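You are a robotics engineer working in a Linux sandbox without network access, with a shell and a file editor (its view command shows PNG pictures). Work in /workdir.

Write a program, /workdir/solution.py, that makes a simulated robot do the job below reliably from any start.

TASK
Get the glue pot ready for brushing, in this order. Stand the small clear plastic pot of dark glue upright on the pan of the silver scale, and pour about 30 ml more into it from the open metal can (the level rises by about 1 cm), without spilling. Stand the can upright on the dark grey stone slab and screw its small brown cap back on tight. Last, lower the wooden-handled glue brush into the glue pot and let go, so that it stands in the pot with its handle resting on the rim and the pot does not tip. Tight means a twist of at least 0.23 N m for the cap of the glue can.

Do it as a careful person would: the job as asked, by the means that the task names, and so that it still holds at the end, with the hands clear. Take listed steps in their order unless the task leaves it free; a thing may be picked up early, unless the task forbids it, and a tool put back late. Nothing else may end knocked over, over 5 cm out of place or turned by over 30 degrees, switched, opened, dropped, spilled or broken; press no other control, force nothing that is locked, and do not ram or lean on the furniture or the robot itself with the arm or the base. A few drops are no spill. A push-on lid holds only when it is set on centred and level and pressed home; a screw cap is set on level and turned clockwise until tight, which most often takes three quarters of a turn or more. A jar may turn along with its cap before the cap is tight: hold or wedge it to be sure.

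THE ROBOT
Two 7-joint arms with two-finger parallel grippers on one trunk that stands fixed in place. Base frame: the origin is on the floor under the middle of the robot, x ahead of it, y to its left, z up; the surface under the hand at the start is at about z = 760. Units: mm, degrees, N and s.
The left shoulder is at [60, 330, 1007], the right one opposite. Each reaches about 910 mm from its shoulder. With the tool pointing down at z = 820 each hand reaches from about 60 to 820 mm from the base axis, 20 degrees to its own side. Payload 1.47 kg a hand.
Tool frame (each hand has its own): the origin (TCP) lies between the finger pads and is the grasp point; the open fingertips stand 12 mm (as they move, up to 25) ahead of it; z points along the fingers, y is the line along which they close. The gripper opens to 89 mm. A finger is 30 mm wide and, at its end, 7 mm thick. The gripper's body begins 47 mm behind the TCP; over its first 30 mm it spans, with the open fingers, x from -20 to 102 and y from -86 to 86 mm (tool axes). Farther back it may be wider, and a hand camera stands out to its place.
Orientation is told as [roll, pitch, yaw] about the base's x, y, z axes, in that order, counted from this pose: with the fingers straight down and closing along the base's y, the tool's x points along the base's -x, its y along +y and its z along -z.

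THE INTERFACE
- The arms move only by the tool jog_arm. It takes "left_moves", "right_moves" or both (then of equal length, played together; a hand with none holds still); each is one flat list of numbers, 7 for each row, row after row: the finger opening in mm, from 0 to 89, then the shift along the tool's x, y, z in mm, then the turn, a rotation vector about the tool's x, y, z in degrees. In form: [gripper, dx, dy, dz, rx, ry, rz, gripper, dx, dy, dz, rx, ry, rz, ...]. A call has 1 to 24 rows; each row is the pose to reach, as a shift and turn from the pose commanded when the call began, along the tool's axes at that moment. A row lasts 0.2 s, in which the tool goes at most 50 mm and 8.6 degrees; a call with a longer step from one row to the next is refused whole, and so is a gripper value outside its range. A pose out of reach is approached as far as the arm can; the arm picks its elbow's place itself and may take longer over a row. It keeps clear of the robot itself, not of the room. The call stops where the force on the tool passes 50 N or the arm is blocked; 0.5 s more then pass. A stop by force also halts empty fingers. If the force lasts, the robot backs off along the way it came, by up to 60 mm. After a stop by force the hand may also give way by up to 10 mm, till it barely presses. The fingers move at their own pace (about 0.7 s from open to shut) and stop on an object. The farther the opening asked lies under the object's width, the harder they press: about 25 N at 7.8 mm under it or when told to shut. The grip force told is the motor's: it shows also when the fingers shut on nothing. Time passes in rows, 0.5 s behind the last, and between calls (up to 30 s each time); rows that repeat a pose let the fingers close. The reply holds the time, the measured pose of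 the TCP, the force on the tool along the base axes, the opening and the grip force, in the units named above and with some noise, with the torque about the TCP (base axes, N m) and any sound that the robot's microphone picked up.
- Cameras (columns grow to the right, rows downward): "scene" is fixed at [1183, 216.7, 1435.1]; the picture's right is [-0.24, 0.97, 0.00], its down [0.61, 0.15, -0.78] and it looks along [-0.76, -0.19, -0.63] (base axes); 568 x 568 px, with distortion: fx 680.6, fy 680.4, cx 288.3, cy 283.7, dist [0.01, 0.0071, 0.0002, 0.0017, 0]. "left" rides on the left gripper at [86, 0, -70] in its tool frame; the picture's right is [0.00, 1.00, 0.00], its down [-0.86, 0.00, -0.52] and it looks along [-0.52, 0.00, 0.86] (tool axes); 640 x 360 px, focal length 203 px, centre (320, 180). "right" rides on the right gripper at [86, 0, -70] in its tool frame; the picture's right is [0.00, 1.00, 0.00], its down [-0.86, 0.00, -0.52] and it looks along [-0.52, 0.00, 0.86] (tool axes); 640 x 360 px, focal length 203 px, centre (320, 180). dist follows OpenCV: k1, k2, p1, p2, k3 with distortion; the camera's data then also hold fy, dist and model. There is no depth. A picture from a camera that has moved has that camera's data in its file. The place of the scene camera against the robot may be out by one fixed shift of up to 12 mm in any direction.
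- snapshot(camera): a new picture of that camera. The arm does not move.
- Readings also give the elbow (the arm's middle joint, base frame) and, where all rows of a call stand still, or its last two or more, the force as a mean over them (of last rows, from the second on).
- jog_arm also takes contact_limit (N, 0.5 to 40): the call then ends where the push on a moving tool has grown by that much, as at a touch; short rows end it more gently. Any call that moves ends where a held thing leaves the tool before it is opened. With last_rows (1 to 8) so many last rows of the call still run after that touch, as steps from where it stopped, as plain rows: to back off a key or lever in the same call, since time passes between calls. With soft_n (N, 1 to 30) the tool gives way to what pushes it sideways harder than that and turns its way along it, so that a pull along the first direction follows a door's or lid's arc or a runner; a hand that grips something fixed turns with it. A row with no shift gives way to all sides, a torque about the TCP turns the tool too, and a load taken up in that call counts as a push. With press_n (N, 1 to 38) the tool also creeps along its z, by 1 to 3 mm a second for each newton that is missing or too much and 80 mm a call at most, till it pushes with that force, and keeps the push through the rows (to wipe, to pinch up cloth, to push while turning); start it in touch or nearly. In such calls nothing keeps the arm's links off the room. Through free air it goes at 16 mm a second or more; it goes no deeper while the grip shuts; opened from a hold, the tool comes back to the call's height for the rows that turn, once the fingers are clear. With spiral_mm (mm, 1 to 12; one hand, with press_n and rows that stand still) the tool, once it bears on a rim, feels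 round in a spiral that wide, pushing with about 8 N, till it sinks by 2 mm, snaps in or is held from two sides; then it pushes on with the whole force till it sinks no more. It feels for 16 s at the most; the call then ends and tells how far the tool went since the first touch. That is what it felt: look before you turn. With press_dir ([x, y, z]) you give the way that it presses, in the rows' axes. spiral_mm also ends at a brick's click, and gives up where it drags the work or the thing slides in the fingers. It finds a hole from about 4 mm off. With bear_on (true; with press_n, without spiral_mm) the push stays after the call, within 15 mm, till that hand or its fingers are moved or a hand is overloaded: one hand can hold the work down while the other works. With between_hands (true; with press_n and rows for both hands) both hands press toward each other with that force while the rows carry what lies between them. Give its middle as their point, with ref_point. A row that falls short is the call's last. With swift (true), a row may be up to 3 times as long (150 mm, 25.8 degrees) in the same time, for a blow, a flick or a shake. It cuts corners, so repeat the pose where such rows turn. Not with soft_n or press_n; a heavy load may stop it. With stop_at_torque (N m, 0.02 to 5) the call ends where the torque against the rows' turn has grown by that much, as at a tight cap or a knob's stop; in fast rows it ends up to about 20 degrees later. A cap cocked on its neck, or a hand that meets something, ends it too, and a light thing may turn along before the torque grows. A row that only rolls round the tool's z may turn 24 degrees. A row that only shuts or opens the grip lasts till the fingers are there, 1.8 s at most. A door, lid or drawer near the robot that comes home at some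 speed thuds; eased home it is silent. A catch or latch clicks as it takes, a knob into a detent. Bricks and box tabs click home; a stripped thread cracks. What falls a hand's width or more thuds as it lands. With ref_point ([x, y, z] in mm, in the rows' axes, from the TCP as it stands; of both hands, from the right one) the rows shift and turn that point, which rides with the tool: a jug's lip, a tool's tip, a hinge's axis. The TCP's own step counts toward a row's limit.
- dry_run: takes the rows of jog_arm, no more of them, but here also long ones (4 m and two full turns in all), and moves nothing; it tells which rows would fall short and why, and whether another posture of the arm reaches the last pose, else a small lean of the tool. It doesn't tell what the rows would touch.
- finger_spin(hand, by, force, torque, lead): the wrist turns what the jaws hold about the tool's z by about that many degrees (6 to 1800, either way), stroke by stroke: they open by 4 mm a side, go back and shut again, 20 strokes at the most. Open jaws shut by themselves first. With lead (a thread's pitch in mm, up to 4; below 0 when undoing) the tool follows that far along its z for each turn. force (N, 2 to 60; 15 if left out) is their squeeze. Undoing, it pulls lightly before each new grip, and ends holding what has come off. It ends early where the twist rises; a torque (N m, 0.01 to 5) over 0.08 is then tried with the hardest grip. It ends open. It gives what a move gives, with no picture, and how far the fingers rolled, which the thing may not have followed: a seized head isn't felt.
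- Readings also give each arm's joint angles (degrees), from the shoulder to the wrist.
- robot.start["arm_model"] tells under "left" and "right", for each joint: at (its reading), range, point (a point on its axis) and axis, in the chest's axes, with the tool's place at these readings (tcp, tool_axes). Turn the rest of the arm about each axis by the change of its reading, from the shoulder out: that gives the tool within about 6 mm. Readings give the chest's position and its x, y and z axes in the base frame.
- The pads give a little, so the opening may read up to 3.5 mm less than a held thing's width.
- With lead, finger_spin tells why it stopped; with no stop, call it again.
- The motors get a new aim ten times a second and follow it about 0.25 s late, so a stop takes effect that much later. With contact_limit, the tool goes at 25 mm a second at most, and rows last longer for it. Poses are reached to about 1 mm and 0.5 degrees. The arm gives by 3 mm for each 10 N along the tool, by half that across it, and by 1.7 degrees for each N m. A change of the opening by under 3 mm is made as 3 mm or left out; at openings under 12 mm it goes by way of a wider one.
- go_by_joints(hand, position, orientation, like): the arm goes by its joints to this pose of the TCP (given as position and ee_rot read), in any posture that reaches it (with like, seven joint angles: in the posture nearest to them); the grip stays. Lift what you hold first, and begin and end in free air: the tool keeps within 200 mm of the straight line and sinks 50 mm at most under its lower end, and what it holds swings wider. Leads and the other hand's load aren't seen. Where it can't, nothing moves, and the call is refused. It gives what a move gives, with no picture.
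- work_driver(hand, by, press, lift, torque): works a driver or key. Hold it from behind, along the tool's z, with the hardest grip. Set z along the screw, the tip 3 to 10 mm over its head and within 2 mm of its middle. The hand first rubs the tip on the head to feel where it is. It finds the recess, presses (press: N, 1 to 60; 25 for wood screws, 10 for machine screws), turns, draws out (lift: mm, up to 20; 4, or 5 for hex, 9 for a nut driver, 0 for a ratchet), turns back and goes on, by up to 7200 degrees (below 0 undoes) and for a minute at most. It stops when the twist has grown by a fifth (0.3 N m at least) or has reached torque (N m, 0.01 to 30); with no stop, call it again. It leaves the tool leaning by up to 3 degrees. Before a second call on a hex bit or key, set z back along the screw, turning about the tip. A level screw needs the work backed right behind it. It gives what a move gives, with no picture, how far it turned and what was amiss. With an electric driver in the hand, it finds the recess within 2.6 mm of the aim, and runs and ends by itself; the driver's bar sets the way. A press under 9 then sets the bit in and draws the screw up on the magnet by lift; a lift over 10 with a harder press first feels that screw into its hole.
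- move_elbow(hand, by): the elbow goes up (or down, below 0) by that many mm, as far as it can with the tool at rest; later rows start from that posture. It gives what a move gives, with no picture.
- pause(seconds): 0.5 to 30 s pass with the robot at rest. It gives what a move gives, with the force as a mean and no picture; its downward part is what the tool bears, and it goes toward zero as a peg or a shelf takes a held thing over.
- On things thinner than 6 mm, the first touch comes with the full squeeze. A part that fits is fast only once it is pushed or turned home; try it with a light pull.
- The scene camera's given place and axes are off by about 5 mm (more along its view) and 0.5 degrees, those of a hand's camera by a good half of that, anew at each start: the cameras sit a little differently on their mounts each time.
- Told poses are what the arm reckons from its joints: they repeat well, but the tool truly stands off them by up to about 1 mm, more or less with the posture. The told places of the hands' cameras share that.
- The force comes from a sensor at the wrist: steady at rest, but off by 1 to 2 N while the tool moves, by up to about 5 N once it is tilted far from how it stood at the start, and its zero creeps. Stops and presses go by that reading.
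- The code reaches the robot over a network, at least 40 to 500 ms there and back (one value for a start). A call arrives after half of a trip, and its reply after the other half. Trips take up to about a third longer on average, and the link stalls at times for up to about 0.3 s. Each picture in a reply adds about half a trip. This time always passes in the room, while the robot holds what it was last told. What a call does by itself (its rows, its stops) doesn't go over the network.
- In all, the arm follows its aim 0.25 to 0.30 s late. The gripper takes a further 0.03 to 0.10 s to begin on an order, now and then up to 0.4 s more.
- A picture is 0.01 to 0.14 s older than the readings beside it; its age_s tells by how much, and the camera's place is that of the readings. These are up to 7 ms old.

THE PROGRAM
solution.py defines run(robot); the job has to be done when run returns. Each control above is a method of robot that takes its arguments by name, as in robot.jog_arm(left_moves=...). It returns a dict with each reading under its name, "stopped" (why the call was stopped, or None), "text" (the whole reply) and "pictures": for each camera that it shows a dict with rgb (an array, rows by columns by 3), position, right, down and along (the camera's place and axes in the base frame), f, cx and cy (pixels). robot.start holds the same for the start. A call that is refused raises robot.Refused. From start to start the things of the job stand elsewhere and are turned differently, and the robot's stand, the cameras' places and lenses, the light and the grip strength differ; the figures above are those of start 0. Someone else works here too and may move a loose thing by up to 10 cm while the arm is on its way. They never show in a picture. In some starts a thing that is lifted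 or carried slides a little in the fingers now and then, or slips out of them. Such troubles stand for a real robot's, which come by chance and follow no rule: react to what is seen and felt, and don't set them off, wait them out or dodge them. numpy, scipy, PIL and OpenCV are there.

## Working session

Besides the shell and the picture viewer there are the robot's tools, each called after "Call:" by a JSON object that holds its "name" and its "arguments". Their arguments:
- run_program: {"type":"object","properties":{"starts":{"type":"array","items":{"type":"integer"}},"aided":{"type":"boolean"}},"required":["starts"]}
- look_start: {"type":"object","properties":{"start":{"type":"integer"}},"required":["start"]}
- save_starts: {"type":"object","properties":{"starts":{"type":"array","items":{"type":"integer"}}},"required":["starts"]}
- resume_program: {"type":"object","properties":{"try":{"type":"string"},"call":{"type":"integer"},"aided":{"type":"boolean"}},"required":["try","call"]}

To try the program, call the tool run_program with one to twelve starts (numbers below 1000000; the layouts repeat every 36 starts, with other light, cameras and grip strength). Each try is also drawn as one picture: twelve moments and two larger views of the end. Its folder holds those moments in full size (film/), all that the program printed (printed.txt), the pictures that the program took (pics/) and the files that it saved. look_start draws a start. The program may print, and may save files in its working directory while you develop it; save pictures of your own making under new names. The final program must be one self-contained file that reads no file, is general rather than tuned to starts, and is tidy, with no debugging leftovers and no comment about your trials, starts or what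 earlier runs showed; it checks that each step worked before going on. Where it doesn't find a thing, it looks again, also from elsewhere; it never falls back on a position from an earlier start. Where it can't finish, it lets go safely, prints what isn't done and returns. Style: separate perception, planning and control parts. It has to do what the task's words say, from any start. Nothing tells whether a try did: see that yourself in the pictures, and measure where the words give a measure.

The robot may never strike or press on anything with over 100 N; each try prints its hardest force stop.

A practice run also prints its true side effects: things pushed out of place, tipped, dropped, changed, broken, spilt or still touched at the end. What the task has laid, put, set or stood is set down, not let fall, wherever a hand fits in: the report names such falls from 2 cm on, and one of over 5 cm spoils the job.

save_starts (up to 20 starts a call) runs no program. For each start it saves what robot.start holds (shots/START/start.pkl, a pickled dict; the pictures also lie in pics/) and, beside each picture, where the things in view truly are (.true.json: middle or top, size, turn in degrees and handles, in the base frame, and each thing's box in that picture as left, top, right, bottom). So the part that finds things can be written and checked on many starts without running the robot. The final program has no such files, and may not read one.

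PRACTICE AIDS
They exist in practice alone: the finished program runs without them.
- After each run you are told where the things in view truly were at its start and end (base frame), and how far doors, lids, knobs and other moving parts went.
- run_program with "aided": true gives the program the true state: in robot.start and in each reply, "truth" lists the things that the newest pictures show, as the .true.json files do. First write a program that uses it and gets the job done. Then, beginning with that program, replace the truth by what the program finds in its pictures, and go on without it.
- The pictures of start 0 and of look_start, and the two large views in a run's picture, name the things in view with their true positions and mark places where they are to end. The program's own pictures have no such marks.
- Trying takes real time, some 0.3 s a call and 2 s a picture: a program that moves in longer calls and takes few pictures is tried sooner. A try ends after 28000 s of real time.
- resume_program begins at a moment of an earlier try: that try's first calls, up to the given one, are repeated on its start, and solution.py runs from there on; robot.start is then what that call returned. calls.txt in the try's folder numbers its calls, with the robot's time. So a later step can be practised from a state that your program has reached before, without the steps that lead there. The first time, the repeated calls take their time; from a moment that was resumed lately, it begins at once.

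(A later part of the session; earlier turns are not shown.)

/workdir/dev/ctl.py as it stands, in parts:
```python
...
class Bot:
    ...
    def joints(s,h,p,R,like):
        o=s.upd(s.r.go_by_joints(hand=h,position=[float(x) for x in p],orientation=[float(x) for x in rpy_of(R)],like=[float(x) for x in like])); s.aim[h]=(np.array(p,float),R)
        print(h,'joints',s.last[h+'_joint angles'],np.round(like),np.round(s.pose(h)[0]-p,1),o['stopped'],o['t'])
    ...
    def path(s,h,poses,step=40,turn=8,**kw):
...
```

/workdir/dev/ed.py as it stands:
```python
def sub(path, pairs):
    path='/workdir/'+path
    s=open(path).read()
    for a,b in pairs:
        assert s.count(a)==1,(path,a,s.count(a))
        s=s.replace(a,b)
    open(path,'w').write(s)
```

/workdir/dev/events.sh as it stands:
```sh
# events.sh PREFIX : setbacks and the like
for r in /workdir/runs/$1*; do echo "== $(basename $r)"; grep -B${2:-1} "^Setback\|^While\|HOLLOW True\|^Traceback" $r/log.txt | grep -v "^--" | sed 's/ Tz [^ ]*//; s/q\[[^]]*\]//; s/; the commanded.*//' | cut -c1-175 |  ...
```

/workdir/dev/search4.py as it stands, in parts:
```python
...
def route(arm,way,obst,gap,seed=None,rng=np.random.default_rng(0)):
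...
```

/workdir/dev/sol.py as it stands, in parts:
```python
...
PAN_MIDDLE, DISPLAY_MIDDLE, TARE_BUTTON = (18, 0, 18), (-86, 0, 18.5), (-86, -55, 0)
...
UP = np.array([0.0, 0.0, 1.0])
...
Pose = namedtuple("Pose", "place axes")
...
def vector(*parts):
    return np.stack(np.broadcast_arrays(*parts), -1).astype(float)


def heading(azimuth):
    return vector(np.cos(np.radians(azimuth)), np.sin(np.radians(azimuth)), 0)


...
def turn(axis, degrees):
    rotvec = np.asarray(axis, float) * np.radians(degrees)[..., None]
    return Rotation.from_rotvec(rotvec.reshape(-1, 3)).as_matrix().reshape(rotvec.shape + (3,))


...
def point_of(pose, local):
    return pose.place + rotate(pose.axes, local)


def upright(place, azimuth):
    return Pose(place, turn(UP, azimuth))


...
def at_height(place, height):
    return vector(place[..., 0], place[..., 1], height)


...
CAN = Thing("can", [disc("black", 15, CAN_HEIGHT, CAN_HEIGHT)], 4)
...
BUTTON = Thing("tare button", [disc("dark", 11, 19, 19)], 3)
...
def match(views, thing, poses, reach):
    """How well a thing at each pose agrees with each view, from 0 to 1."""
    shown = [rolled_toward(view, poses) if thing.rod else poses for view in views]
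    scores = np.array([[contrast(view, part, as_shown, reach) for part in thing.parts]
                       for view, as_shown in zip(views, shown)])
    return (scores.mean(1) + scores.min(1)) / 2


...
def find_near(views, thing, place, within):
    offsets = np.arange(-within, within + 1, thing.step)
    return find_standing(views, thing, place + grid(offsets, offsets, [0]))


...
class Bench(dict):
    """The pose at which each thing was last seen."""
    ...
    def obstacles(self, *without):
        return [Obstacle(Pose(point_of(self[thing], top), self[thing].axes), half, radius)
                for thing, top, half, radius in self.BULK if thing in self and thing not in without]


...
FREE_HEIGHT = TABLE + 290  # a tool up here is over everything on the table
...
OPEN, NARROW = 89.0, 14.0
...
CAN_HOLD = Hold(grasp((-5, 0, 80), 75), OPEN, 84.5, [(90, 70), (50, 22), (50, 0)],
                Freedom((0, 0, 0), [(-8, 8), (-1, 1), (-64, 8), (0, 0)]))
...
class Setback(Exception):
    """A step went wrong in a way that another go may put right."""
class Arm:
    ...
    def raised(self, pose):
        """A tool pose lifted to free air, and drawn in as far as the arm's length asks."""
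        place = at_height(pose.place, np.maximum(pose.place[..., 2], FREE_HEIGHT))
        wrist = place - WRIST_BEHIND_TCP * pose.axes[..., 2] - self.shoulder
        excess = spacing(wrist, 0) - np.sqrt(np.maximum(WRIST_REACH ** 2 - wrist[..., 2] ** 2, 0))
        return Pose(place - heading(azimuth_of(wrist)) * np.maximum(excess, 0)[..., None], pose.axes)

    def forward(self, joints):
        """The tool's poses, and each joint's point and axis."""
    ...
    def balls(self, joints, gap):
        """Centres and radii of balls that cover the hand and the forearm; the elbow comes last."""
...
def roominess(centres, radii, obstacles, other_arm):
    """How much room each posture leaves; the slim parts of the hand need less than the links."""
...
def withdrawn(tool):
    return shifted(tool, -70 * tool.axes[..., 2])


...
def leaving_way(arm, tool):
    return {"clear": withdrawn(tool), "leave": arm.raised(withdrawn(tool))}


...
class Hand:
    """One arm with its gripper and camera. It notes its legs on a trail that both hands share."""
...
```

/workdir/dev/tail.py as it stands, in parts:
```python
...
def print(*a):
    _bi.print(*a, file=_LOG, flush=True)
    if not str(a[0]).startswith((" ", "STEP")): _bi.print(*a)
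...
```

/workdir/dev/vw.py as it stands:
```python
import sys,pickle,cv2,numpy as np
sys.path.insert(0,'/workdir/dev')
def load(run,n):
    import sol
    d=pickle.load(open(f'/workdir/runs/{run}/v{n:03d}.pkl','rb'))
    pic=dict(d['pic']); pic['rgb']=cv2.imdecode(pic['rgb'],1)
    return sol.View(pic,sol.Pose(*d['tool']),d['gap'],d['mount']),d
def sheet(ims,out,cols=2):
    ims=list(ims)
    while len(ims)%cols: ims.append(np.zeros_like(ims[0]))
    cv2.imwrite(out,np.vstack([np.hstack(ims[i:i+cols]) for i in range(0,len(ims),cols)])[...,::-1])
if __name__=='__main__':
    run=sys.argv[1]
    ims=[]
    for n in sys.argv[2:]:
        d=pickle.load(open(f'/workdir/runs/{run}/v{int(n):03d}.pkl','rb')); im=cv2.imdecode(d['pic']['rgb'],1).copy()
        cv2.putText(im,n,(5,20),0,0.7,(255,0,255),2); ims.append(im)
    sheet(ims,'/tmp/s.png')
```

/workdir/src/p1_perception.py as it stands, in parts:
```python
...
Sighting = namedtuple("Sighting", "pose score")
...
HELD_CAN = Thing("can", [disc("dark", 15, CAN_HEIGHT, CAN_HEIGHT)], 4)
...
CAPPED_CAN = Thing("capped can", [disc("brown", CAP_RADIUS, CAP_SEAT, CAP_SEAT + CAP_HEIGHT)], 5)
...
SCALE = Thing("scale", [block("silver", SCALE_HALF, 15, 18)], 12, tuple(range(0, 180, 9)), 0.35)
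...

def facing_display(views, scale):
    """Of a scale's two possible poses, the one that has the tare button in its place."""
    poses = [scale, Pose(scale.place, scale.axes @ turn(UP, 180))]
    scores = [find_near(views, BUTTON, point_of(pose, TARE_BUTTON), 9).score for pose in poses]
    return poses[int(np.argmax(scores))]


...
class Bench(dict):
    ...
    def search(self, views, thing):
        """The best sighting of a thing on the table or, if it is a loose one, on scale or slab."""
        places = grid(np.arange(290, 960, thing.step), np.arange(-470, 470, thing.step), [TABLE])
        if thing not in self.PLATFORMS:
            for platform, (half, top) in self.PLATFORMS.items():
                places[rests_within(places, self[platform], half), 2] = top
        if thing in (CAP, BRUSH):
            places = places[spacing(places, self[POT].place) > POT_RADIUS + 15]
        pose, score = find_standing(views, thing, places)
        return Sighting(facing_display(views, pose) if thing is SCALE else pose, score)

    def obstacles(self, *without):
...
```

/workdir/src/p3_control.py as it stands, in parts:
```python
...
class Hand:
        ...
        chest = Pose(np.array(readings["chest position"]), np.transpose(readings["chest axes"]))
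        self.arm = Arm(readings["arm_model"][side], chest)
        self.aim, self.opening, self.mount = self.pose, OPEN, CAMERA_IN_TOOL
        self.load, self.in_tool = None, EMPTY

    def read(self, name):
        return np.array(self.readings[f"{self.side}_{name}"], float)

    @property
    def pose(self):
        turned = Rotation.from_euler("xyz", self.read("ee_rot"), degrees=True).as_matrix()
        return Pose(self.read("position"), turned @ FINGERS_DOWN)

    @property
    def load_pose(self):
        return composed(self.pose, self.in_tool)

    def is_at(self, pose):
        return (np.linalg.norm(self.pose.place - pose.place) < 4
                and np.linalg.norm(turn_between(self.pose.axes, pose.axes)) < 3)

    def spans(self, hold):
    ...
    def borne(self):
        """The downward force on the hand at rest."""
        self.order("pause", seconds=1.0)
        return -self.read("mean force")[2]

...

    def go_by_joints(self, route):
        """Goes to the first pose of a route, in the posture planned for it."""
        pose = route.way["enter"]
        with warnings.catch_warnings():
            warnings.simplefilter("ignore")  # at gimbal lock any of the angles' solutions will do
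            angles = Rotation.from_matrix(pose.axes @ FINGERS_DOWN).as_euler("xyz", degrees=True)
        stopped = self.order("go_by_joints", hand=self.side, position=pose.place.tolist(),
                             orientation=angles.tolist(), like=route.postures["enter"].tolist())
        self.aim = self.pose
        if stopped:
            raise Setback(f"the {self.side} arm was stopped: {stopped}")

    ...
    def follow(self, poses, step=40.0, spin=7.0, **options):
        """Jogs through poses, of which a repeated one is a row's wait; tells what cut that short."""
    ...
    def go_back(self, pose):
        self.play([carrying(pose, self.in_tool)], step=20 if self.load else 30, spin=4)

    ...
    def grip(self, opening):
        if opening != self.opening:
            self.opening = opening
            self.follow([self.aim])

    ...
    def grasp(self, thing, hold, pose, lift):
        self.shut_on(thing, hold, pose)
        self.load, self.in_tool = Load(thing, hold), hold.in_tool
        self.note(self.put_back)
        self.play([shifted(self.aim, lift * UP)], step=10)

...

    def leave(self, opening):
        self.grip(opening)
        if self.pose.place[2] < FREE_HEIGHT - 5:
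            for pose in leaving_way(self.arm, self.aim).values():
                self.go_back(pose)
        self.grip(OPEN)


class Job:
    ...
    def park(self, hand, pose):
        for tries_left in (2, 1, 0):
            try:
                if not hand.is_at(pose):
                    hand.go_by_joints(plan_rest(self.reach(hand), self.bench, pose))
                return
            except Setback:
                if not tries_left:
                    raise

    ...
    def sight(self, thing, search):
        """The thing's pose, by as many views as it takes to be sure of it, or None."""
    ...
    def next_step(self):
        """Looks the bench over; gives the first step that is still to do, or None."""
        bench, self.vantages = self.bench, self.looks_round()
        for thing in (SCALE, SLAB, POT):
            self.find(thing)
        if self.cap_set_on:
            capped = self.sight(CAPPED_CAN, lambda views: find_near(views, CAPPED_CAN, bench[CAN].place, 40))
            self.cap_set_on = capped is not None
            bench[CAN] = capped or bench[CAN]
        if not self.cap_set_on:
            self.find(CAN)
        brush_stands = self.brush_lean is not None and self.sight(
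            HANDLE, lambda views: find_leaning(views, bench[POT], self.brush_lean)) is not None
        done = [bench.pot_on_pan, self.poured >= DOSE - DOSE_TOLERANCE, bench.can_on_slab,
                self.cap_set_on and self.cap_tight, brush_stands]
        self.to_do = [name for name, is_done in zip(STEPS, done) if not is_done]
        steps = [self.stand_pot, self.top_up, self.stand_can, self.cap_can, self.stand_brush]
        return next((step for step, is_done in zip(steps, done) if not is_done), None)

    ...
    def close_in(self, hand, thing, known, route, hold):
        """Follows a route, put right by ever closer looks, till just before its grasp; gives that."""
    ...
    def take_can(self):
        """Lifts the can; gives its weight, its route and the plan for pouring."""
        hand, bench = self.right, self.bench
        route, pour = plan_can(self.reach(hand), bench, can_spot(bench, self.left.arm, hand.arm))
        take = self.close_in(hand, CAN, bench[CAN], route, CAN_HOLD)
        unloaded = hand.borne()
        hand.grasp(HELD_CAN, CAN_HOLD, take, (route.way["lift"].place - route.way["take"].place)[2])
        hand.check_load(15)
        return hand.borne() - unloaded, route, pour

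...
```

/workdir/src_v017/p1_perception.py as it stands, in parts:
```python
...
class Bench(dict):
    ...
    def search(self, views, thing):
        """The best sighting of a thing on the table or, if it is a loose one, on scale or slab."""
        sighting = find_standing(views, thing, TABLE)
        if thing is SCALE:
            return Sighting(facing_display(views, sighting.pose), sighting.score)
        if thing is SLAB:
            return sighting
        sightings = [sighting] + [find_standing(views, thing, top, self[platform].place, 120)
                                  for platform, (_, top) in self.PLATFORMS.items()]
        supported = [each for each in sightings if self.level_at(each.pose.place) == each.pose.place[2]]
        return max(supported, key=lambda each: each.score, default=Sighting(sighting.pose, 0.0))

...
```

View /workdir/runs/023_start63/film.png

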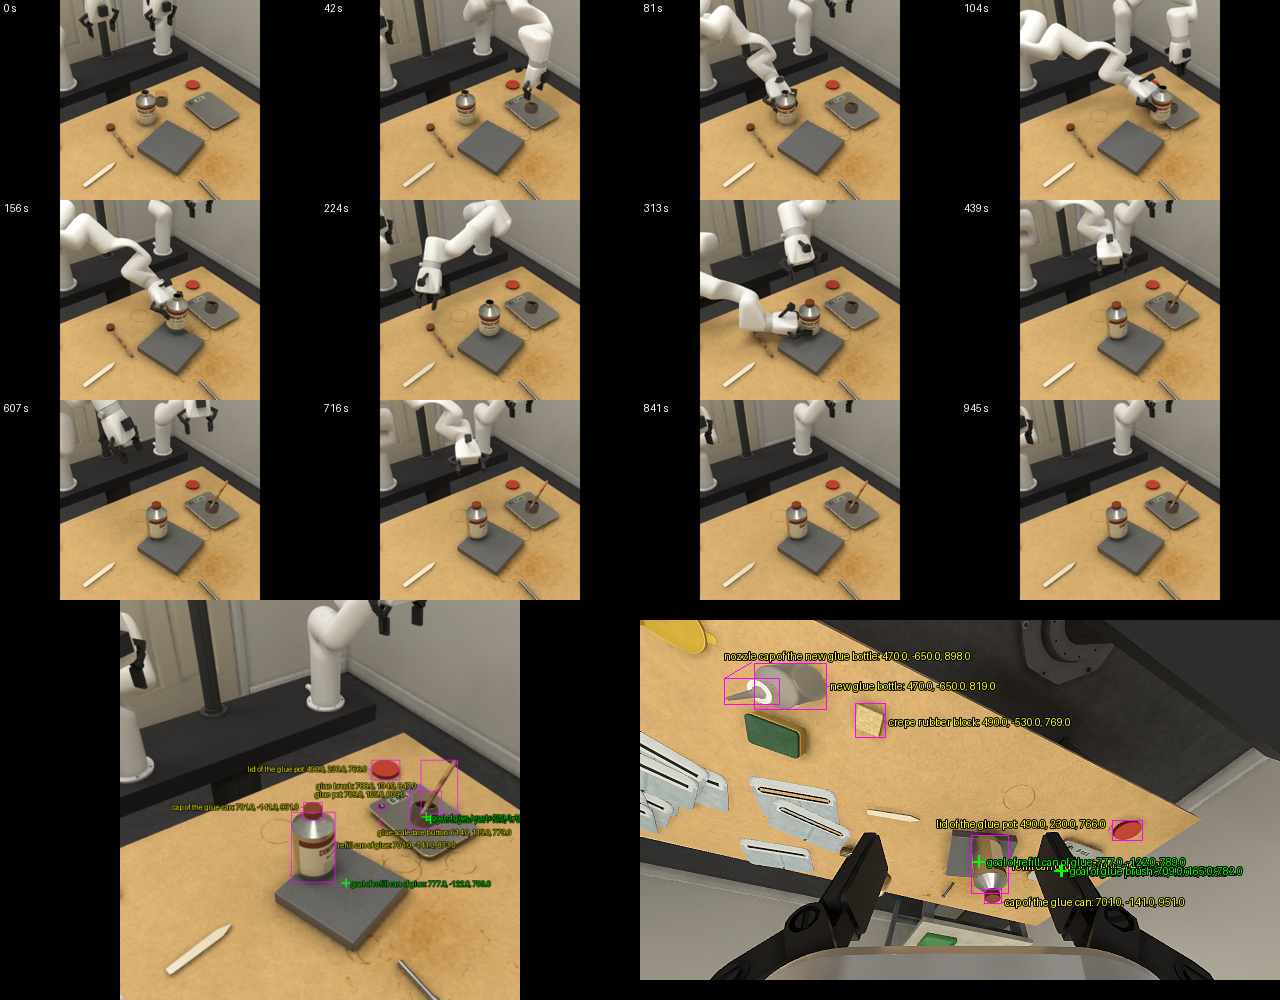

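```bash
cd /workdir; sed 's/ Tz [^ ]*//; s/; the commanded.*//' runs/023_start63/log.txt | cut -c1-200 | awk '/^  207 /{c=1} c' | head -62; echo; grep -B8 -A8 "^While" runs/023_start69/log.txt | sed 's/ Tz [^ ]*//; s/; the commanded.*//' | cut -c1-200
```

```text
  207 t368 go_ l [ 380.6  419.7 1139.8] q[-102   68  141  115  -47  113 -145] F[-0.3 -0.1  0.1] gap 88.7/0.0   
   route leave room 44 q[-37  42  71  69 -39  94  24]
  208 t374 go_ r [ 650.5 -278.6 1049.6] q[-35  40  68  69 -37  93  23] F[0.1 0.1 0.1] gap 88.7/0.0   
  209 t375 jog r [ 650.5 -278.5 1049.7] q[-36  40  68  69 -37  93  23] F[ 0.   0.1 -0.1] gap 26.9/0.1   
   v210 n1 L760 p625 brush at [ 644.2 -280.4  765.5] az 1 score 0.52
  211 t377 jog r [ 668.4 -278.8  917.1] q[-37  47  63  82 -42  76  27] F[ 0.  -0.3  0.2] gap 26.9/0.0   
   v212 n1 L760 p625 brush at [ 643.8 -279.4  765.5] az 0 score 0.51
  213 t379 jog r [ 668.5 -277.7  841.4] q[-37  52  59  87 -46  68  30] F[-0.1 -0.2  0.2] gap 26.9/0.0   
   v214 n1 L760 p625 brush at [ 644.2 -279.4  765.5] az 1 score 0.58
  215 t381 jog r [ 668.4 -278.   820.9] q[-36  53  58  88 -47  66  30] F[ 0.  -0.1  0.2] gap 26.9/0.1   
  216 t383 jog r [ 667.9 -277.8  786.6] q[-35  56  55  89 -49  62  31] F[ 0.3 -0.3  0.2] gap 26.9/0.0 {'contact_limit': 5}  
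  217 t384 jog r [ 667.9 -277.8  786.8] q[-35  56  55  89 -49  62  31] F[ 0.  -0.1  0.1] gap 12.1/27.9   
  218 t386 jog r [ 668.3 -278.1  811.6] q[-36  54  57  88 -48  65  31] F[-0.1 -0.2 -0.2] gap 12.1/27.8   
  219 t387 jog r [ 674.6 -275.3  832.9] q[-35  53  58  86 -47  68  29] F[ 0.1  0.  -0.1] gap 12.1/27.7   
  220 t390 jog r [526.9 -87.8 833.4] q[-29  41  65 111 -44  58  64] F[-0.2  0.   0.2] gap 12.1/27.9   
  221 t394 jog r [ 654.2  139.  1007. ] q[   1   40   50   89 -104   32   88] F[0.3 0.8 0.6] gap 12.1/28.0   
   v222 HELD brush at [659.6 141.6 976.4] moved [-0.9 -0.  -0. ] pivot [0.  1.3 0. ] score 0.43
   v224 n2 L778 p1681 glue pot at [710.8 163.3 809. ] az 0 score 0.49
   route leave room 50 q[  19   55   39   69 -133   33   73]
  225 t398 jog r [687.7 224.1 985.4] q[  19   55   39   69 -132   32   74] F[-0.7  0.9  0.9] gap 12.1/28.0   
   v226 HELD brush at [707.5 218.4 961.8] moved [-0.7  0.  -0. ] pivot [0.  0.5 0. ] score 0.62
  227 t400 jog r [687.4 224.2 949.3] q[  20   57   38   69 -136   34   77] F[-0.4  0.8  0.8] gap 12.1/27.5   
  228 t404 jog r [690.  202.  878.1] q[  19   61   36   72 -147   36   88] F[-0.2  1.   0.8] gap 12.1/27.9 {'contact_limit': 3}  
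  229 t405 jog r [690.  202.  878.6] q[  19   61   36   72 -147   36   88] F[-0.2  0.9  0.7] gap 40.0/0.1   
  230 t407 jog r [628.6 174.5 897.6] q[  13   48   40   94 -147   44   94] F[-0.3  0.6  0.7] gap 40.0/0.0   
While clearing the hands: the right hand didn't get there: it fell short.
   route enter room 49 q[ -77   43  125   99  -41  100 -136]
  233 t410 go_ l [ 480.6  250.6 1160.3] q[ -76   44  125   99  -42  101 -135] F[-0.1 -0.8  0.3] gap 88.7/0.0   
   route enter room 43 q[ -66   84  150  109  -58  137 -144]
  234 t417 go_ r [ 390.  -369.7 1140.3] q[ -88   69  140  112  -47  117 -159] F[0.  0.  0.2] gap 40.0/0.1   
   v236 n4 L760 p4424 scale at [718.6 170.3 778. ] az -1 score 0.82
   v236 n4 L760 p4424 slab at [ 773.8 -121.9  790. ] az 19 score 0.52
   v236 n4 L778 p17584 glue pot at [710.1 167.  809. ] az 0 score 0.84
   v236 n4 L790 p289 capped can at [711.7 -78.2 873. ] az 0 score 0.45
   route enter room 49 q[ -54   49  112   96  -62   79 -146]
  237 t420 go_ l [ 600.1  140.5 1149.6] q[ -55   48  111   95  -60   78 -146] F[ 0.7 -0.7  1. ] gap 88.7/0.0   
   route enter room 41 q[-84 -27  77  97  45  68 138]
  238 t428 go_ r [ 609.8 -179.3 1150.3] q[-83 -26  77  97  43  68 139] F[-0.3  0.6  0.2] gap 40.0/0.0   
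   v240 n6 L790 p289 capped can at [ 699.9 -138.7  873. ] az 0 score 0.87
   route enter room 49 q[ -78   43  125   99  -41  100 -136]
  241 t431 go_ l [ 480.1  249.5 1160. ] q[ -76   44  125   99  -42  101 -135] F[-0.5 -0.7  0.4] gap 88.7/0.2   
   route enter room 49 q[-53 -36  28 116  20  93 127]
  242 t434 go_ r [ 389.6 -370.5 1139.5] q[-52 -36  28 116  20  93 128] F[0.3 0.4 0. ] gap 40.0/0.1   
   v240 LEAN brush handle at [708.9 194.9 846.2] score 0.80
STEP stand_can real 1634
   route leave room 43 q[ -9  13  53 118 -98  69 122]
  243 t438 go_ r [ 613.4  -99.5 1049.6] q[ -7  12  50 118 -97  69 122] F[ 0.  -0.1  0.3] gap 40.0/0.1   
  244 t439 jog r [ 613.3  -99.6 1049.9] q[ -7  12  50 118 -97  69 122] F[0.4 0.  0.1] gap 88.4/0.1   
   v245 n1 L790 p625 can at [ 656.8 -108.6  873. ] az 0 score 0.03
Setback: the can is not where it was.
   route enter room 47 q[  1 -30  -7 117  -1  88 150]
  246 t443 go_ r [ 389.5 -370.4 1140. ] q[ -1 -30  -6 117   0  88 149] F[ 0.   0.2 -0.1] gap 88.4/0.1   
   v248 n2 L760 p4424 scale at [682.5 173.4 778. ] az -179 score 0.57
   v248 n2 L760 p4424 slab at [ 773.2 -123.4  790. ] az 17 score 0.54
   v248 n2 L778 p17584 glue pot at [712.6 166.4 809. ] az 0 score 0.41
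   route enter room 49 q[ -54   49  112   96  -62   79 -145]
  249 t446 go_ l [ 600.1  139.9 1149.9] q[ -55   48  111   96  -60   78 -146] F[-0.1 -0.1  0.3] gap 88.7/0.1   
   route enter room 48 q[-70 -11  76  99  24  59 150]
  250 t449 go_ r [ 609.9 -180.  1150.7] q[-70 -10  76  98  23  59 151] F[-0.4  0.8  0.1] gap 88.4/0.1   
   v252 n4 L778 p17584 glue pot at [711.9 167.5 809. ] az 0 score 0.76
   route enter room 49 q[ -77   43  125   99  -41  100 -136]
  253 t452 go_ l [ 479.6  250.6 1160.1] q[ -77   44  126   99  -42  101 -135] F[-0.4 -0.1  0.4] gap 88.7/0.0   

  178 t271 jog l [ 640.3  -88.  1049.9] q[ 14  28  35  85 -56  47  66] F[ 0.  -0.3  0.1] gap 54.3/0.1   
  179 t272 jog l [ 640.2  -88.3 1050. ] q[ 14  28  35  85 -56  47  66] F[-0.1 -0.4 -0.3] gap 88.4/0.0   
   route enter room 44 q[ -49   70  137   95  -67  127 -119]
  180 t277 go_ l [ 480.   250.3 1159.9] q[ -54   66  134   96  -62  122 -121] F[ 0.4 -0.1 -0.2] gap 88.4/0.0   
  181 t278 jog r [685.9 -95.4 830.9] q[  41   43  -31  117  152   68 -150] F[-0.3  0.1  0.9] gap 88.8/0.1   
  182 t279 jog r [ 640.7 -135.8  831.5] q[  41   37  -33  128  149   74 -154] F[-0.4  0.2  1.2] gap 88.8/0.2   
  183 t280 jog r [ 642.2 -137.2  885.6] q[  43   28  -36  130  144   68 -151] F[-0.1  0.3  0.8] gap 88.8/0.0   
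  184 t282 jog r [ 602.8 -167.8  941. ] q[  44   11  -40  139  136   61 -152] F[-0.4  0.3  0.7] gap 88.8/0.1   
While clearing the hands: the right hand didn't get there: it fell short.
  185 t283 jog r [ 605.7 -174.  1050.5] q[  45   -6  -39  134  122   44 -142] F[-0.3  0.5  0.9] gap 88.8/0.0   
   route enter room 42 q[-56 -37  30 116  21  94 126]
  186 t290 go_ r [ 390.3 -369.7 1139.7] q[-54 -36  29 116  20  93 127] F[-0.5  0.   0.3] gap 88.8/0.1   
   v188 n2 L760 p4424 scale at [669.2 171.1 778. ] az 0 score 0.85
   v188 n2 L760 p4424 slab at [ 735.  -128.2  790. ] az 5 score 0.77
   v188 n2 L778 p17584 glue pot at [665.4 161.6 809. ] az 0 score 0.44
   route enter room 49 q[ -41   70  125   94  -84  100 -140]
  189 t292 go_ l [ 599.3  139.6 1150.1] q[ -50   56  116   95  -69   86 -143] F[-0.1 -0.2 -0.5] gap 88.4/0.0   
```

```bash
cd /workdir/dev; cat > /tmp/a.py <<'E'
import sys; sys.path.insert(0,'/workdir/dev')
from mock import *
st=pickle.load(open('/workdir/shots/27/start.pkl','rb')); h=Hand(None,'right',dict(st),[]); arm=h.arm
b=Bench({CAN:upright(vector(717,-90,790),0)})
q0=np.array([13,48,40,94,-147,44,94.]); 
for q1 in ([-88,69,140,112,-47,117,-159],[-66,84,150,109,-58,137,-144]):
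  for f in np.linspace(0,1,11):
    q=(q0+f*(np.array(q1)-q0))[None]; c,r=arm.balls(q,40)
    far=(np.array([[9999.,0,0]]),np.array([1.]))
    print(round(f,1),arm.forward(q)[0].place[0],roominess(c,r,b.obstacles(),far),end=' | ')
  print()
E
python /tmp/a.py; cd /workdir; sed -n 228,240p runs/023_start63/calls.txt | cut -c1-260; python dev/vw.py 023_start63 231 232 235 236; ls runs/023_start63/film
```

```text
0.0 [633. 172. 901.] [131.] | 0.1 [666. 116. 910.] [149.] | 0.2 [688.  52. 919.] [125.] | 0.3 [697. -14. 930.] [44.] | 0.4 [691. -79. 944.] [-24.] | 0.5 [ 671. -140.  965.] [51.] | 0.6 [ 639. -196.  992.] [164.] | 0.7 [ 594. -247. 1026.] [237.] | 0.8 [ 538. -292. 1064.] [310.] | 0.9 [ 470. -333. 1103.] [308.] | 1.0 [ 392. -367. 1138.] [305.] | 
0.0 [633. 172. 901.] [131.] | 0.1 [649. 141. 907.] [145.] | 0.2 [660. 100. 914.] [167.] | 0.3 [662.  53. 925.] [153.] | 0.4 [653.   2. 940.] [99.] | 0.5 [635. -51. 963.] [85.] | 0.6 [ 606. -107.  995.] [142.] | 0.7 [ 568. -166. 1032.] [231.] | 0.8 [ 520. -231. 1073.] [260.] | 0.9 [ 461. -300. 1110.] [250.] | 1.0 [ 390. -371. 1140.] [238.] | 
228 403.6 s jog_arm
229 405.0 s jog_arm
230 407.1 s jog_arm
231 407.3 s snapshot
232 407.7 s snapshot
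233 410.5 s go_by_joints
234 416.8 s go_by_joints
235 417.1 s snapshot
236 417.5 s snapshot
237 420.1 s go_by_joints
238 427.9 s go_by_joints
239 428.1 s snapshot
240 428.5 s snapshot
00_0s.png
01_42s.png
02_81s.png
03_104s.png
04_156s.png
05_224s.png
06_313s.png
07_439s.png
08_607s.png
09_716s.png
10_841s.png
11_945s.png
```

View /tmp/s.png

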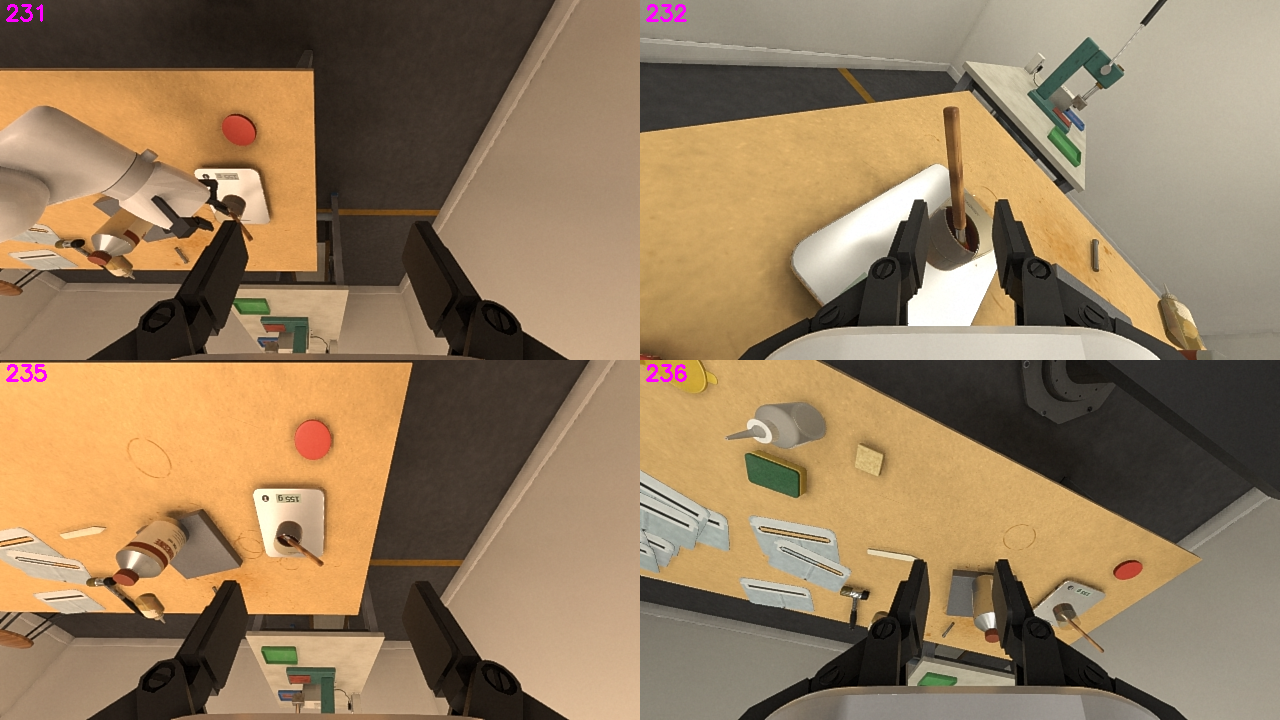

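```bash
cd /workdir; grep -H "scale at" runs/02*/log.txt | awk '{for(i=1;i<=NF;i++) if($i=="az" && ($(i+1)>90 || $(i+1)<-90)) print}' | cut -c1-130; sh dev/events.sh 023 1 6 | grep -v "can at \[ 6[0-9.]* -1"| cut -c1-200
```

```text
runs/021_start15/log.txt:   v21 n2 L760 p441 scale at [639.6 217.9 778. ] err [-28.4  -2.1   0. ] true tilt None yaw -90.0 az 177 
runs/021_start9/log.txt:   v21 n2 L760 p441 scale at [638.9 171.  778. ] err [-29.1   1.    0. ] true tilt None yaw -90.0 az 174 s
runs/022_start56/log.txt:   v22 n2 L760 p441 scale at [639.  157.6 778. ] az 174 score 0.42
runs/023_start63/log.txt:   v248 n2 L760 p4424 scale at [682.5 173.4 778. ] az -179 score 0.57
runs/023_start63/log.txt:   v259 n2 L760 p4424 scale at [682.6 174.  778. ] az 180 score 0.56
runs/023_start63/log.txt:   v270 n2 L760 p4424 scale at [682.7 172.3 778. ] az -180 score 0.57
runs/023_start63/log.txt:   v292 n2 L760 p4424 scale at [681.8 172.4 778. ] az -179 score 0.58
runs/023_start63/log.txt:   v303 n2 L760 p4424 scale at [682.3 172.6 778. ] az -180 score 0.57
runs/023_start63/log.txt:   v314 n2 L760 p4424 scale at [682.4 172.7 778. ] az -180 score 0.57
runs/023_start63/log.txt:   v336 n2 L760 p4424 scale at [682.3 173.2 778. ] az -180 score 0.57
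runs/023_start63/log.txt:   v347 n2 L760 p4424 scale at [683.  171.9 778. ] az 179 score 0.60
runs/023_start63/log.txt:   v369 n2 L760 p4424 scale at [681.9 172.7 778. ] az -179 score 0.57
runs/023_start63/log.txt:   v380 n2 L760 p4424 scale at [682.6 172.8 778. ] az 180 score 0.56
runs/023_start63/log.txt:   v391 n2 L760 p4424 scale at [676.2 164.3 778. ] az 91 score 0.33
runs/023_start63/log.txt:   v402 n2 L760 p4424 scale at [682.8 172.7 778. ] az 180 score 0.57
runs/023_start63/log.txt:   v413 n2 L760 p4424 scale at [682.2 173.2 778. ] az -180 score 0.57
runs/023_start63/log.txt:   v424 n2 L760 p4424 scale at [675.8 163.3 778. ] az 91 score 0.34
runs/023_start63/log.txt:   v435 n2 L760 p4424 scale at [683.1 172.7 778. ] az 180 score 0.57
runs/023_start63/log.txt:   v446 n2 L760 p4424 scale at [683.4 173.  778. ] az 180 score 0.56
runs/023_start63/log.txt:   v468 n2 L760 p4424 scale at [681.8 173.2 778. ] az 180 score 0.57
runs/023_start63/log.txt:   v479 n2 L760 p4424 scale at [683.3 172.9 778. ] az 180 score 0.56
runs/023_start63/log.txt:   v490 n2 L760 p4424 scale at [682.1 173.  778. ] az 180 score 0.57
runs/023_start63/log.txt:   v501 n2 L760 p4424 scale at [682.4 172.3 778. ] az -180 score 0.57
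runs/023_start63/log.txt:   v512 n2 L760 p4424 scale at [682.2 173.2 778. ] az 180 score 0.57
runs/023_start67/log.txt:   v21 n2 L760 p441 scale at [576.2 208.7 778. ] az 91 score 0.33
== 023_start61
 WEIGHT 4.7 az 15.6  ((86.8), 4, 0.8)  ((90.1), 4, 9.1)  ((90.8), 6, 14.1)  ((90.2), 4, 5.0) 
== 023_start62
 WEIGHT 4.8 az 13.3  ((86.4), 4, 0.0)  ((89.9), 4, 7.5)  ((91.2), 6, 15.0)  ((91.0), 4, 7.5) 
== 023_start63
  230 t407 jog r [628.6 174.5 897.6]  F[-0.3  0.6  0.7] gap 40.0/0.0   
While clearing the hands: the right hand didn't get there: it fell short.
Setback: the can is not where it was.
Setback: the can is not where it was.
 WEIGHT 4.7 az 16.5  ((86.9), 4, 0.0)  ((90.4), 4, 7.5)  ((91.6), 6, 14.1)  ((91.9), 4, 9.1) 
== 023_start64
   26 t33 jog l [652.1 193.  855.5]  F[-0.1  0.  -1.5] gap 66.5/25.2   
Setback: the glue pot has moved in the fingers.
   route take room 42 
Setback: the robot refused a move: it found no way there; nothing moved.
 WEIGHT 3.8 az 10.0  ((88.5), 4, 0.0)  ((92.0), 4, 2.5)  ((94.7), 6, 14.1)  ((94.8), 4, 8.3)  ((94.3), 4, 4.1) 
== 023_start65
  119 t158 jog l [567.4  91.9 835.1]  F[-0.2  0.   0. ] gap 0.0/20.6  stopped in row 18 (left hand): the held thing left the tool
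Setback: the cap has left the fingers.
  211 t304 jog r [527.1 -28.8 832.3]  F[ 0.3 -0.2 -0.8] gap 0.0/22.9  stopped in row 12 (right hand): the held thing left the tool
Setback: the brush has left the fingers.
 WEIGHT 4.4 az 18.6  ((88.1), 4, 0.8)  ((91.3), 4, 10.8)  ((91.6), 5, 10.8)  ((91.8), 4, 7.5) 
== 023_start66
 WEIGHT 4.2 az 20.3  ((88.5), 4, 0.0)  ((92.0), 4, 1.6)  ((94.9), 6, 16.6)  ((94.2), 4, 5.8)  ((94.7), 4, 5.8) 
== 023_start67
 WEIGHT 4.8 az 20.7  ((86.6), 4, 0.0)  ((90.1), 4, 5.0)  ((92.1), 6, 15.0)  ((92.5), 4, 10.8) 
== 023_start68
 WEIGHT 4.2 az 13.5  ((88.5), 4, 0.0)  ((92.0), 4, 5.0)  ((93.9), 6, 17.5)  ((93.3), 4, 5.8) 
== 023_start69
  184 t282 jog r [ 602.8 -167.8  941. ]  F[-0.4  0.3  0.7] gap 88.8/0.1   
While clearing the hands: the right hand didn't get there: it fell short.
 WEIGHT 5.2 az 14.1  ((84.6), 4, 0.0)  ((88.1), 4, 0.8)  ((91.4), 4, 10.8)  ((91.6), 5, 11.6)  ((91.4), 4, 5.8) 
== 023_start70
 WEIGHT 4.9 az 19.0  ((86.0), 4, 0.0)  ((89.5), 4, 5.8)  ((91.2), 6, 15.8)  ((91.2), 4, 8.3) 
== 023_start71
 WEIGHT 3.9 az 23.3  ((88.5), 4, 0.0)  ((92.0), 4, 1.6)  ((94.9), 6, 15.0)  ((94.9), 4, 7.5)  ((94.9), 4, 5.8) 
== 023_start72
 WEIGHT 4.5 az 23.0  ((87.6), 4, 0.0)  ((91.1), 4, 8.3)  ((92.1), 6, 13.3)  ((92.6), 4, 9.1) 
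```

```bash
cd /workdir/dev; cat > /tmp/a.py <<'E'
import sys,glob,re,os; sys.path.insert(0,'/workdir/dev')
from vw import *
import sol; from sol import *
np.set_printoptions(precision=2,suppress=True,linewidth=220)
out=[]
for f in sorted(glob.glob('/workdir/runs/02[23]*/log.txt')):
    run=f.split('/')[-2]; k=0; row=[]
    have=sorted(int(p[-7:-4]) for p in glob.glob(f'/workdir/runs/{run}/v???.pkl'))
    for l in open(f):
        m=re.match(r'\s+v(\d+) n([23]) L760 p4424 scale at \[(.*?)\] az (\S+) score (\S+)',l)
        if m and k<8 and float(m[5])>.5:
            k+=1; vs=[load(run,n)[0] for n in [h for h in have if h<=int(m[1])][-int(m[2]):]]
            az=float(m[4]); p=upright(at_height(np.array(m[3].split(),float)-18*heading(az),760),az if abs(az)<90 else az-180)
            sc=[find_near(vs,BUTTON,point_of(q,TARE_BUTTON),9).score for q in (p,Pose(p.place,p.axes@turn(UP,180)))]
            row.append('%.2f/%.2f'%tuple(sc))
    print(run,*row)
E
python /tmp/a.py; cd ..; python dev/vw.py 023_start63 247 248
```

```text
022_start51 0.14/0.00 0.16/0.00 0.16/0.00 0.15/0.00
022_start56 0.15/0.00 0.19/0.00 0.19/0.00 0.18/0.00
022_start57 0.18/0.00 0.19/0.00 0.17/0.00 0.19/0.00
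022_start58 0.17/0.02 0.18/0.01 0.18/0.01 0.18/0.01
022_start59 0.31/0.03 0.27/0.00 0.27/0.00 0.35/0.06
022_start60 0.19/0.01 0.21/0.01 0.19/0.01 0.23/0.01
023_start61 0.19/0.00 0.20/0.00 0.21/0.00 0.21/0.00
023_start62 0.25/0.00 0.24/0.00 0.24/0.00 0.25/0.00
023_start63 0.09/0.00 0.09/0.00 0.09/0.07 0.09/0.07 0.09/0.07 0.08/0.07 0.07/0.06 0.08/0.07
023_start64 0.26/0.00 0.25/0.00 0.25/0.00 0.25/0.00 0.25/0.00 0.27/0.00
023_start65 0.16/0.00 0.16/0.00 0.17/0.00 0.17/0.00 0.17/0.00 0.17/0.00
023_start66 0.14/0.02 0.14/0.01 0.15/0.00 0.16/0.11
023_start67 0.12/0.02 0.14/0.01 0.14/0.02 0.12/0.05
023_start68 0.15/0.00 0.13/0.00 0.15/0.00 0.14/0.00
023_start69 0.13/0.00 0.15/0.00 0.16/0.00 0.22/0.05
023_start70 0.28/0.00 0.29/0.00 0.25/0.00 0.24/0.00
023_start71 0.22/0.03 0.21/0.01 0.24/0.01 0.23/0.01
023_start72 0.20/0.00 0.20/0.00 0.22/0.00 0.20/0.00
```

View /tmp/s.png

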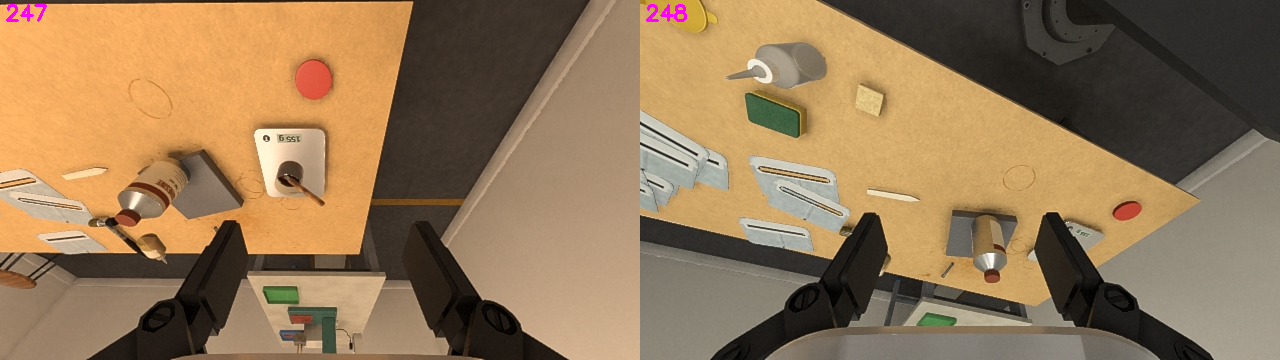

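```bash
cd /workdir; cat > /tmp/e.py <<'E'
import sys; sys.path.insert(0,'/workdir/dev')
from ed import sub
sub('src/p1_perception.py',[('''def facing_display(views, scale):
    """Of a scale's two possible poses, the one that has the tare button in its place."""
    poses = [scale, Pose(scale.place, scale.axes @ turn(UP, 180))]
    scores = [find_near(views, BUTTON, point_of(pose, TARE_BUTTON), 9).score for pose in poses]
    return poses[int(np.argmax(scores))]
''','''def facing_display(views, scale, before):
    """Of a scale's two possible poses, the one with the tare button in place; in doubt, as before."""
    def support(pose):
        kept = pose.axes[:, 0] @ before.axes[:, 0] if before else 0
        return find_near(views, BUTTON, point_of(pose, TARE_BUTTON), 9).score + 0.06 * kept

    return max(scale, Pose(scale.place, scale.axes @ turn(UP, 180)), key=support)
'''),
('''        return Sighting(facing_display(views, pose) if thing is SCALE else pose, score)
''','''        if thing is SCALE:
            pose = facing_display(views, pose, self.get(SCALE))
        return Sighting(pose, score)
''')])
sub('src/p3_control.py',[('''    def leave(self, opening):
        self.grip(opening)
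        if self.pose.place[2] < FREE_HEIGHT - 5:
            for pose in leaving_way(self.arm, self.aim).values():
                self.go_back(pose)
        self.grip(OPEN)
''','''    def leave(self, opening):
        self.grip(opening)
        if self.is_low:
            self.follow([withdrawn(self.aim)], step=30)
        self.rise()
        self.grip(OPEN)
'''),
('''    def is_at(self, pose):
''','''    @property
    def is_low(self):
        return self.pose.place[2] < FREE_HEIGHT - 12

    def is_at(self, pose):
'''),
('''    def go_by_joints(self, route):
''','''    def rise(self):
        """Gets up to free air, from where alone the arm may go by its joints."""
        if self.is_low:
            self.follow([self.arm.raised(self.aim)], step=30)
        if self.is_low:
            raise Setback(f"the {self.side} hand can't get up")

    def go_by_joints(self, route):
'''),
('''                if not hand.is_at(pose):
                    hand.go_by_joints(''','''                if not hand.is_at(pose):
                    hand.rise()
                    hand.go_by_joints('''),
('''        if self.cap_set_on:
            capped = self.sight(CAPPED_CAN, lambda views: find_near(views, CAPPED_CAN, bench[CAN].place, 40))
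''','''        if self.cap_set_on:
            capped = self.sight(CAPPED_CAN, lambda views: find_near(views, CAPPED_CAN, bench[CAN].place, 110))
'''),
('''        take = self.close_in(hand, CAN, bench[CAN], route, CAN_HOLD)
        unloaded = hand.borne()
        hand.grasp(HELD_CAN, CAN_HOLD, take, (route.way["lift"].place - route.way["take"].place)[2])
''','''        standing, held = (CAPPED_CAN, CAPPED_CAN) if self.cap_set_on else (CAN, HELD_CAN)
        take = self.close_in(hand, standing, bench[CAN], route, CAN_HOLD)
        unloaded = hand.borne()
        hand.grasp(held, CAN_HOLD, take, (route.way["lift"].place - route.way["take"].place)[2])
''')])
E
python /tmp/e.py; sh dev/build.sh full; sed 's/ Tz [^ ]*//; s/; the commanded.*//; s/q\[[^]]*\]//' runs/023_start64/log.txt | cut -c1-170 | awk '/^   20 /{c=1} c' | head -40; grep -B12 -A14 "refused" runs/023_start64/log.txt | sed 's/ Tz [^ ]*//; s/; the commanded.*//' | cut -c1-170
```

```text
   20 t26 jog l [623.6  94.5 832.7]  F[ 0.1 -0.4 -1.1] gap 66.5/25.1 {'contact_limit': 2}  
   v22 n2 L760 p441 scale at [670.6 216.2 778. ] az 1 score 0.68
   v23 HELD glue pot at [623.6  94.5 822. ] moved [0.  0.  3.7] pivot [0. 0. 0.] score 0.57
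   24 t32 jog l [652.3 193.6 836.3]  F[-0.6  0.   0. ] gap 66.5/25.1 {'contact_limit': 2} stopped in row 22 (left hand): the force on the tool changed by as much as was a
   v25 HELD glue pot at [652.3 193.6 806.1] moved [ 0.   0.  23.2] pivot [0. 0. 0.] score 0.62
   26 t33 jog l [652.1 193.  855.5]  F[-0.1  0.  -1.5] gap 66.5/25.2   
Setback: the glue pot has moved in the fingers.
   27 t38 jog l [623.7  94.4 851.7]  F[-0.4  0.5 -1.1] gap 66.5/25.5 {'contact_limit': 2}  
   28 t43 jog l [518.9  41.4 854.7]  F[-0.1  0.3 -1.2] gap 66.5/25.4 {'contact_limit': 2}  
   29 t45 jog l [497.   29.7 855.4]  F[-0.2  0.1 -1.1] gap 66.5/25.1 {'contact_limit': 2}  
   30 t48 jog l [497.5  29.5 818.4]  F[-0.3  0.   0.1] gap 66.5/24.9 {'contact_limit': 4} stopped in row 12 (left hand): the force on the tool changed by as much as was a
   31 t49 jog l [497.5  29.5 818.4]  F[-0.5  0.   0.2] gap 88.9/0.0   
   32 t50 jog l [497.1  29.7 889. ]  F[-0.2  0.3 -0.5] gap 88.9/0.1   
   33 t52 jog l [ 497.4   29.8 1049.7]  F[ 0.1  0.2 -0.5] gap 88.9/0.1   
   route enter room 49 
   34 t54 go_ l [ 480.2  250.  1159.7]  F[-0.2  0.8  0.2] gap 88.9/0.0   
   v36 n2 L760 p4424 scale at [667.  219.5 778. ] az 0 score 0.89
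   v36 n2 L760 p4424 slab at [782.1 -77.8 790. ] az 0 score 0.93
   v36 n2 L760 p17584 glue pot at [496.9  29.1 791. ] az 0 score 0.90
   v36 n2 L790 p39480 can at [ 758.9 -151.2  873. ] az 0 score 0.42
   route enter room 49 
   37 t57 go_ l [ 600.2  139.9 1149.4]  F[-0.2  1.   0. ] gap 88.9/0.0   
   route enter room 41 
   38 t64 go_ r [ 610.5 -180.3 1150.2]  F[-0.4 -1.1  0. ] gap 88.9/0.1   
   v40 n4 L760 p39480 can at [539.7 -98.5 843. ] az 0 score 0.92
   route enter room 49 
   41 t67 go_ l [ 480.   250.2 1160. ]  F[-0.3  0.4 -0.2] gap 88.9/0.1   
   route enter room 48 
   42 t69 go_ r [ 389.6 -370.1 1140.1]  F[-0.3 -0.6 -0.2] gap 88.9/0.0   
STEP stand_pot real 148
   route leave room 45 
   43 t74 go_ l [ 497.2   29.  1050.7]  F[-0.3  0.2  0.3] gap 88.9/0.1   
   v44 n1 L760 p289 glue pot at [495.4  30.7 791. ] az 0 score 0.77
   45 t75 jog l [495.2  31.4 947.2]  F[-0.1  0.2 -0.1] gap 88.9/0.1   
   v46 n1 L760 p289 glue pot at [496.2  30.  791. ] az 0 score 0.71
   47 t77 jog l [496.3  30.2 866.7]  F[-0.2 -0.2  0.3] gap 88.9/0.1   
   v48 n1 L760 p289 glue pot at [495.7  30.  791. ] az 0 score 0.69
   49 t78 jog l [495.2  30.3 847. ]  F[-0.3  0.3  0.3] gap 88.9/0.1   
   50 t81 jog l [495.2  31.  797.2]  F[-0.4 -0.3  0.2] gap 88.9/0.0 {'contact_limit': 5}  
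   51 t82 jog l [495.2  31.1 797.3]  F[-0.2  0.   0.3] gap 67.5/27.9   
   v153 n1 L760 p400 cap at [ 480.7 -230.7  767.5] az 0 score 0.99
  154 t231 jog l [ 477.  -229.1  899.7] q[   3   69   83   98 -112   72   84] F[-0.1  1.2  0. ] gap 54.9/0.0   
   v155 n1 L760 p400 cap at [ 480.5 -230.3  767.5] az 0 score 1.00
  156 t232 jog l [ 476.6 -229.6  835.6] q[   5   73   77   98 -118   69   88] F[-0.3  1.3 -0.1] gap 54.9/0.1   
   v157 n1 L760 p400 cap at [ 480.5 -230.3  767.5] az 0 score 0.99
  158 t233 jog l [ 476.8 -229.4  823.4] q[   5   74   76   98 -119   68   89] F[-0.2  1.   0. ] gap 54.9/0.0   
  159 t235 jog l [ 476.8 -229.6  790.1] q[   6   76   73   97 -122   66   91] F[-0.4  1.2  0. ] gap 54.9/0.0 {'contact_limit': 5}  
  160 t237 jog l [ 476.9 -229.4  790.4] q[   6   76   73   97 -122   66   91] F[-0.3  1.2  0. ] gap 36.8/28.0   
  161 t238 jog l [ 477.1 -228.9  810.7] q[   6   75   75   98 -121   68   90] F[-0.4  1.3 -0.5] gap 36.8/27.8   
  162 t239 jog l [ 475.6 -228.9  834.8] q[   5   72   77   99 -118   68   89] F[ 0.   1.1 -0.5] gap 36.8/27.4   
  163 t244 jog l [550.8 144.2 834.8] q[ -63   63   82  138 -123   47   80] F[-0.5  1.5  0. ] gap 36.8/27.5   
   route take room 42 q[   5   10   37  121 -120   53  133]
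Setback: the robot refused a move: it found no way there; nothing moved.
  164 t249 jog l [ 476.3 -229.1  836. ] q[   5   73   78   98 -118   69   89] F[-0.7  1.1  0.2] gap 36.8/28.3   
  165 t250 jog l [ 476.4 -229.6  810. ] q[   6   74   75   98 -120   67   90] F[-0.2  0.9  0.3] gap 36.8/27.7   
  166 t252 jog l [ 477.1 -229.5  790.3] q[   6   76   74   97 -123   66   91] F[-0.4  0.9  0.7] gap 36.8/27.8 {'contact_limit': 4} stopped in row 8 (left hand): the force
  167 t253 jog l [ 477.3 -229.4  790.3] q[   6   76   74   97 -123   66   91] F[-0.3  1.1  0.1] gap 54.9/0.1   
  168 t255 jog l [ 433.9 -209.2  842. ] q[   2   68   79  108 -117   71   94] F[-0.3  1.3 -0.2] gap 54.9/0.0   
  169 t257 jog l [ 434.1 -210.1 1049.9] q[  0  57  97  98 -97  81  78] F[-0.1  1.7 -0.4] gap 54.9/0.1   
  170 t258 jog l [ 434.5 -210.  1050.1] q[  0  57  97  98 -97  81  78] F[-0.4  1.6 -0.3] gap 88.9/0.0   
   route enter room 44 q[ -33   81  149   94  -81  144 -114]
  171 t263 go_ l [ 479.5  250.1 1160.1] q[ -57   63  132   96  -60  119 -123] F[-0.5  0.3 -0.3] gap 88.9/0.0   
   v173 n2 L760 p4424 scale at [667.8 220.7 778. ] az 0 score 0.85
   v173 n2 L760 p4424 slab at [781.6 -77.2 790. ] az -1 score 0.74
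   v173 n2 L778 p17584 glue pot at [660.7 210.8 809. ] az 0 score 0.69
   v173 n2 L790 p39480 can at [729.3 -30.2 873. ] az 0 score 0.59
STEP cap_can real 1155
```

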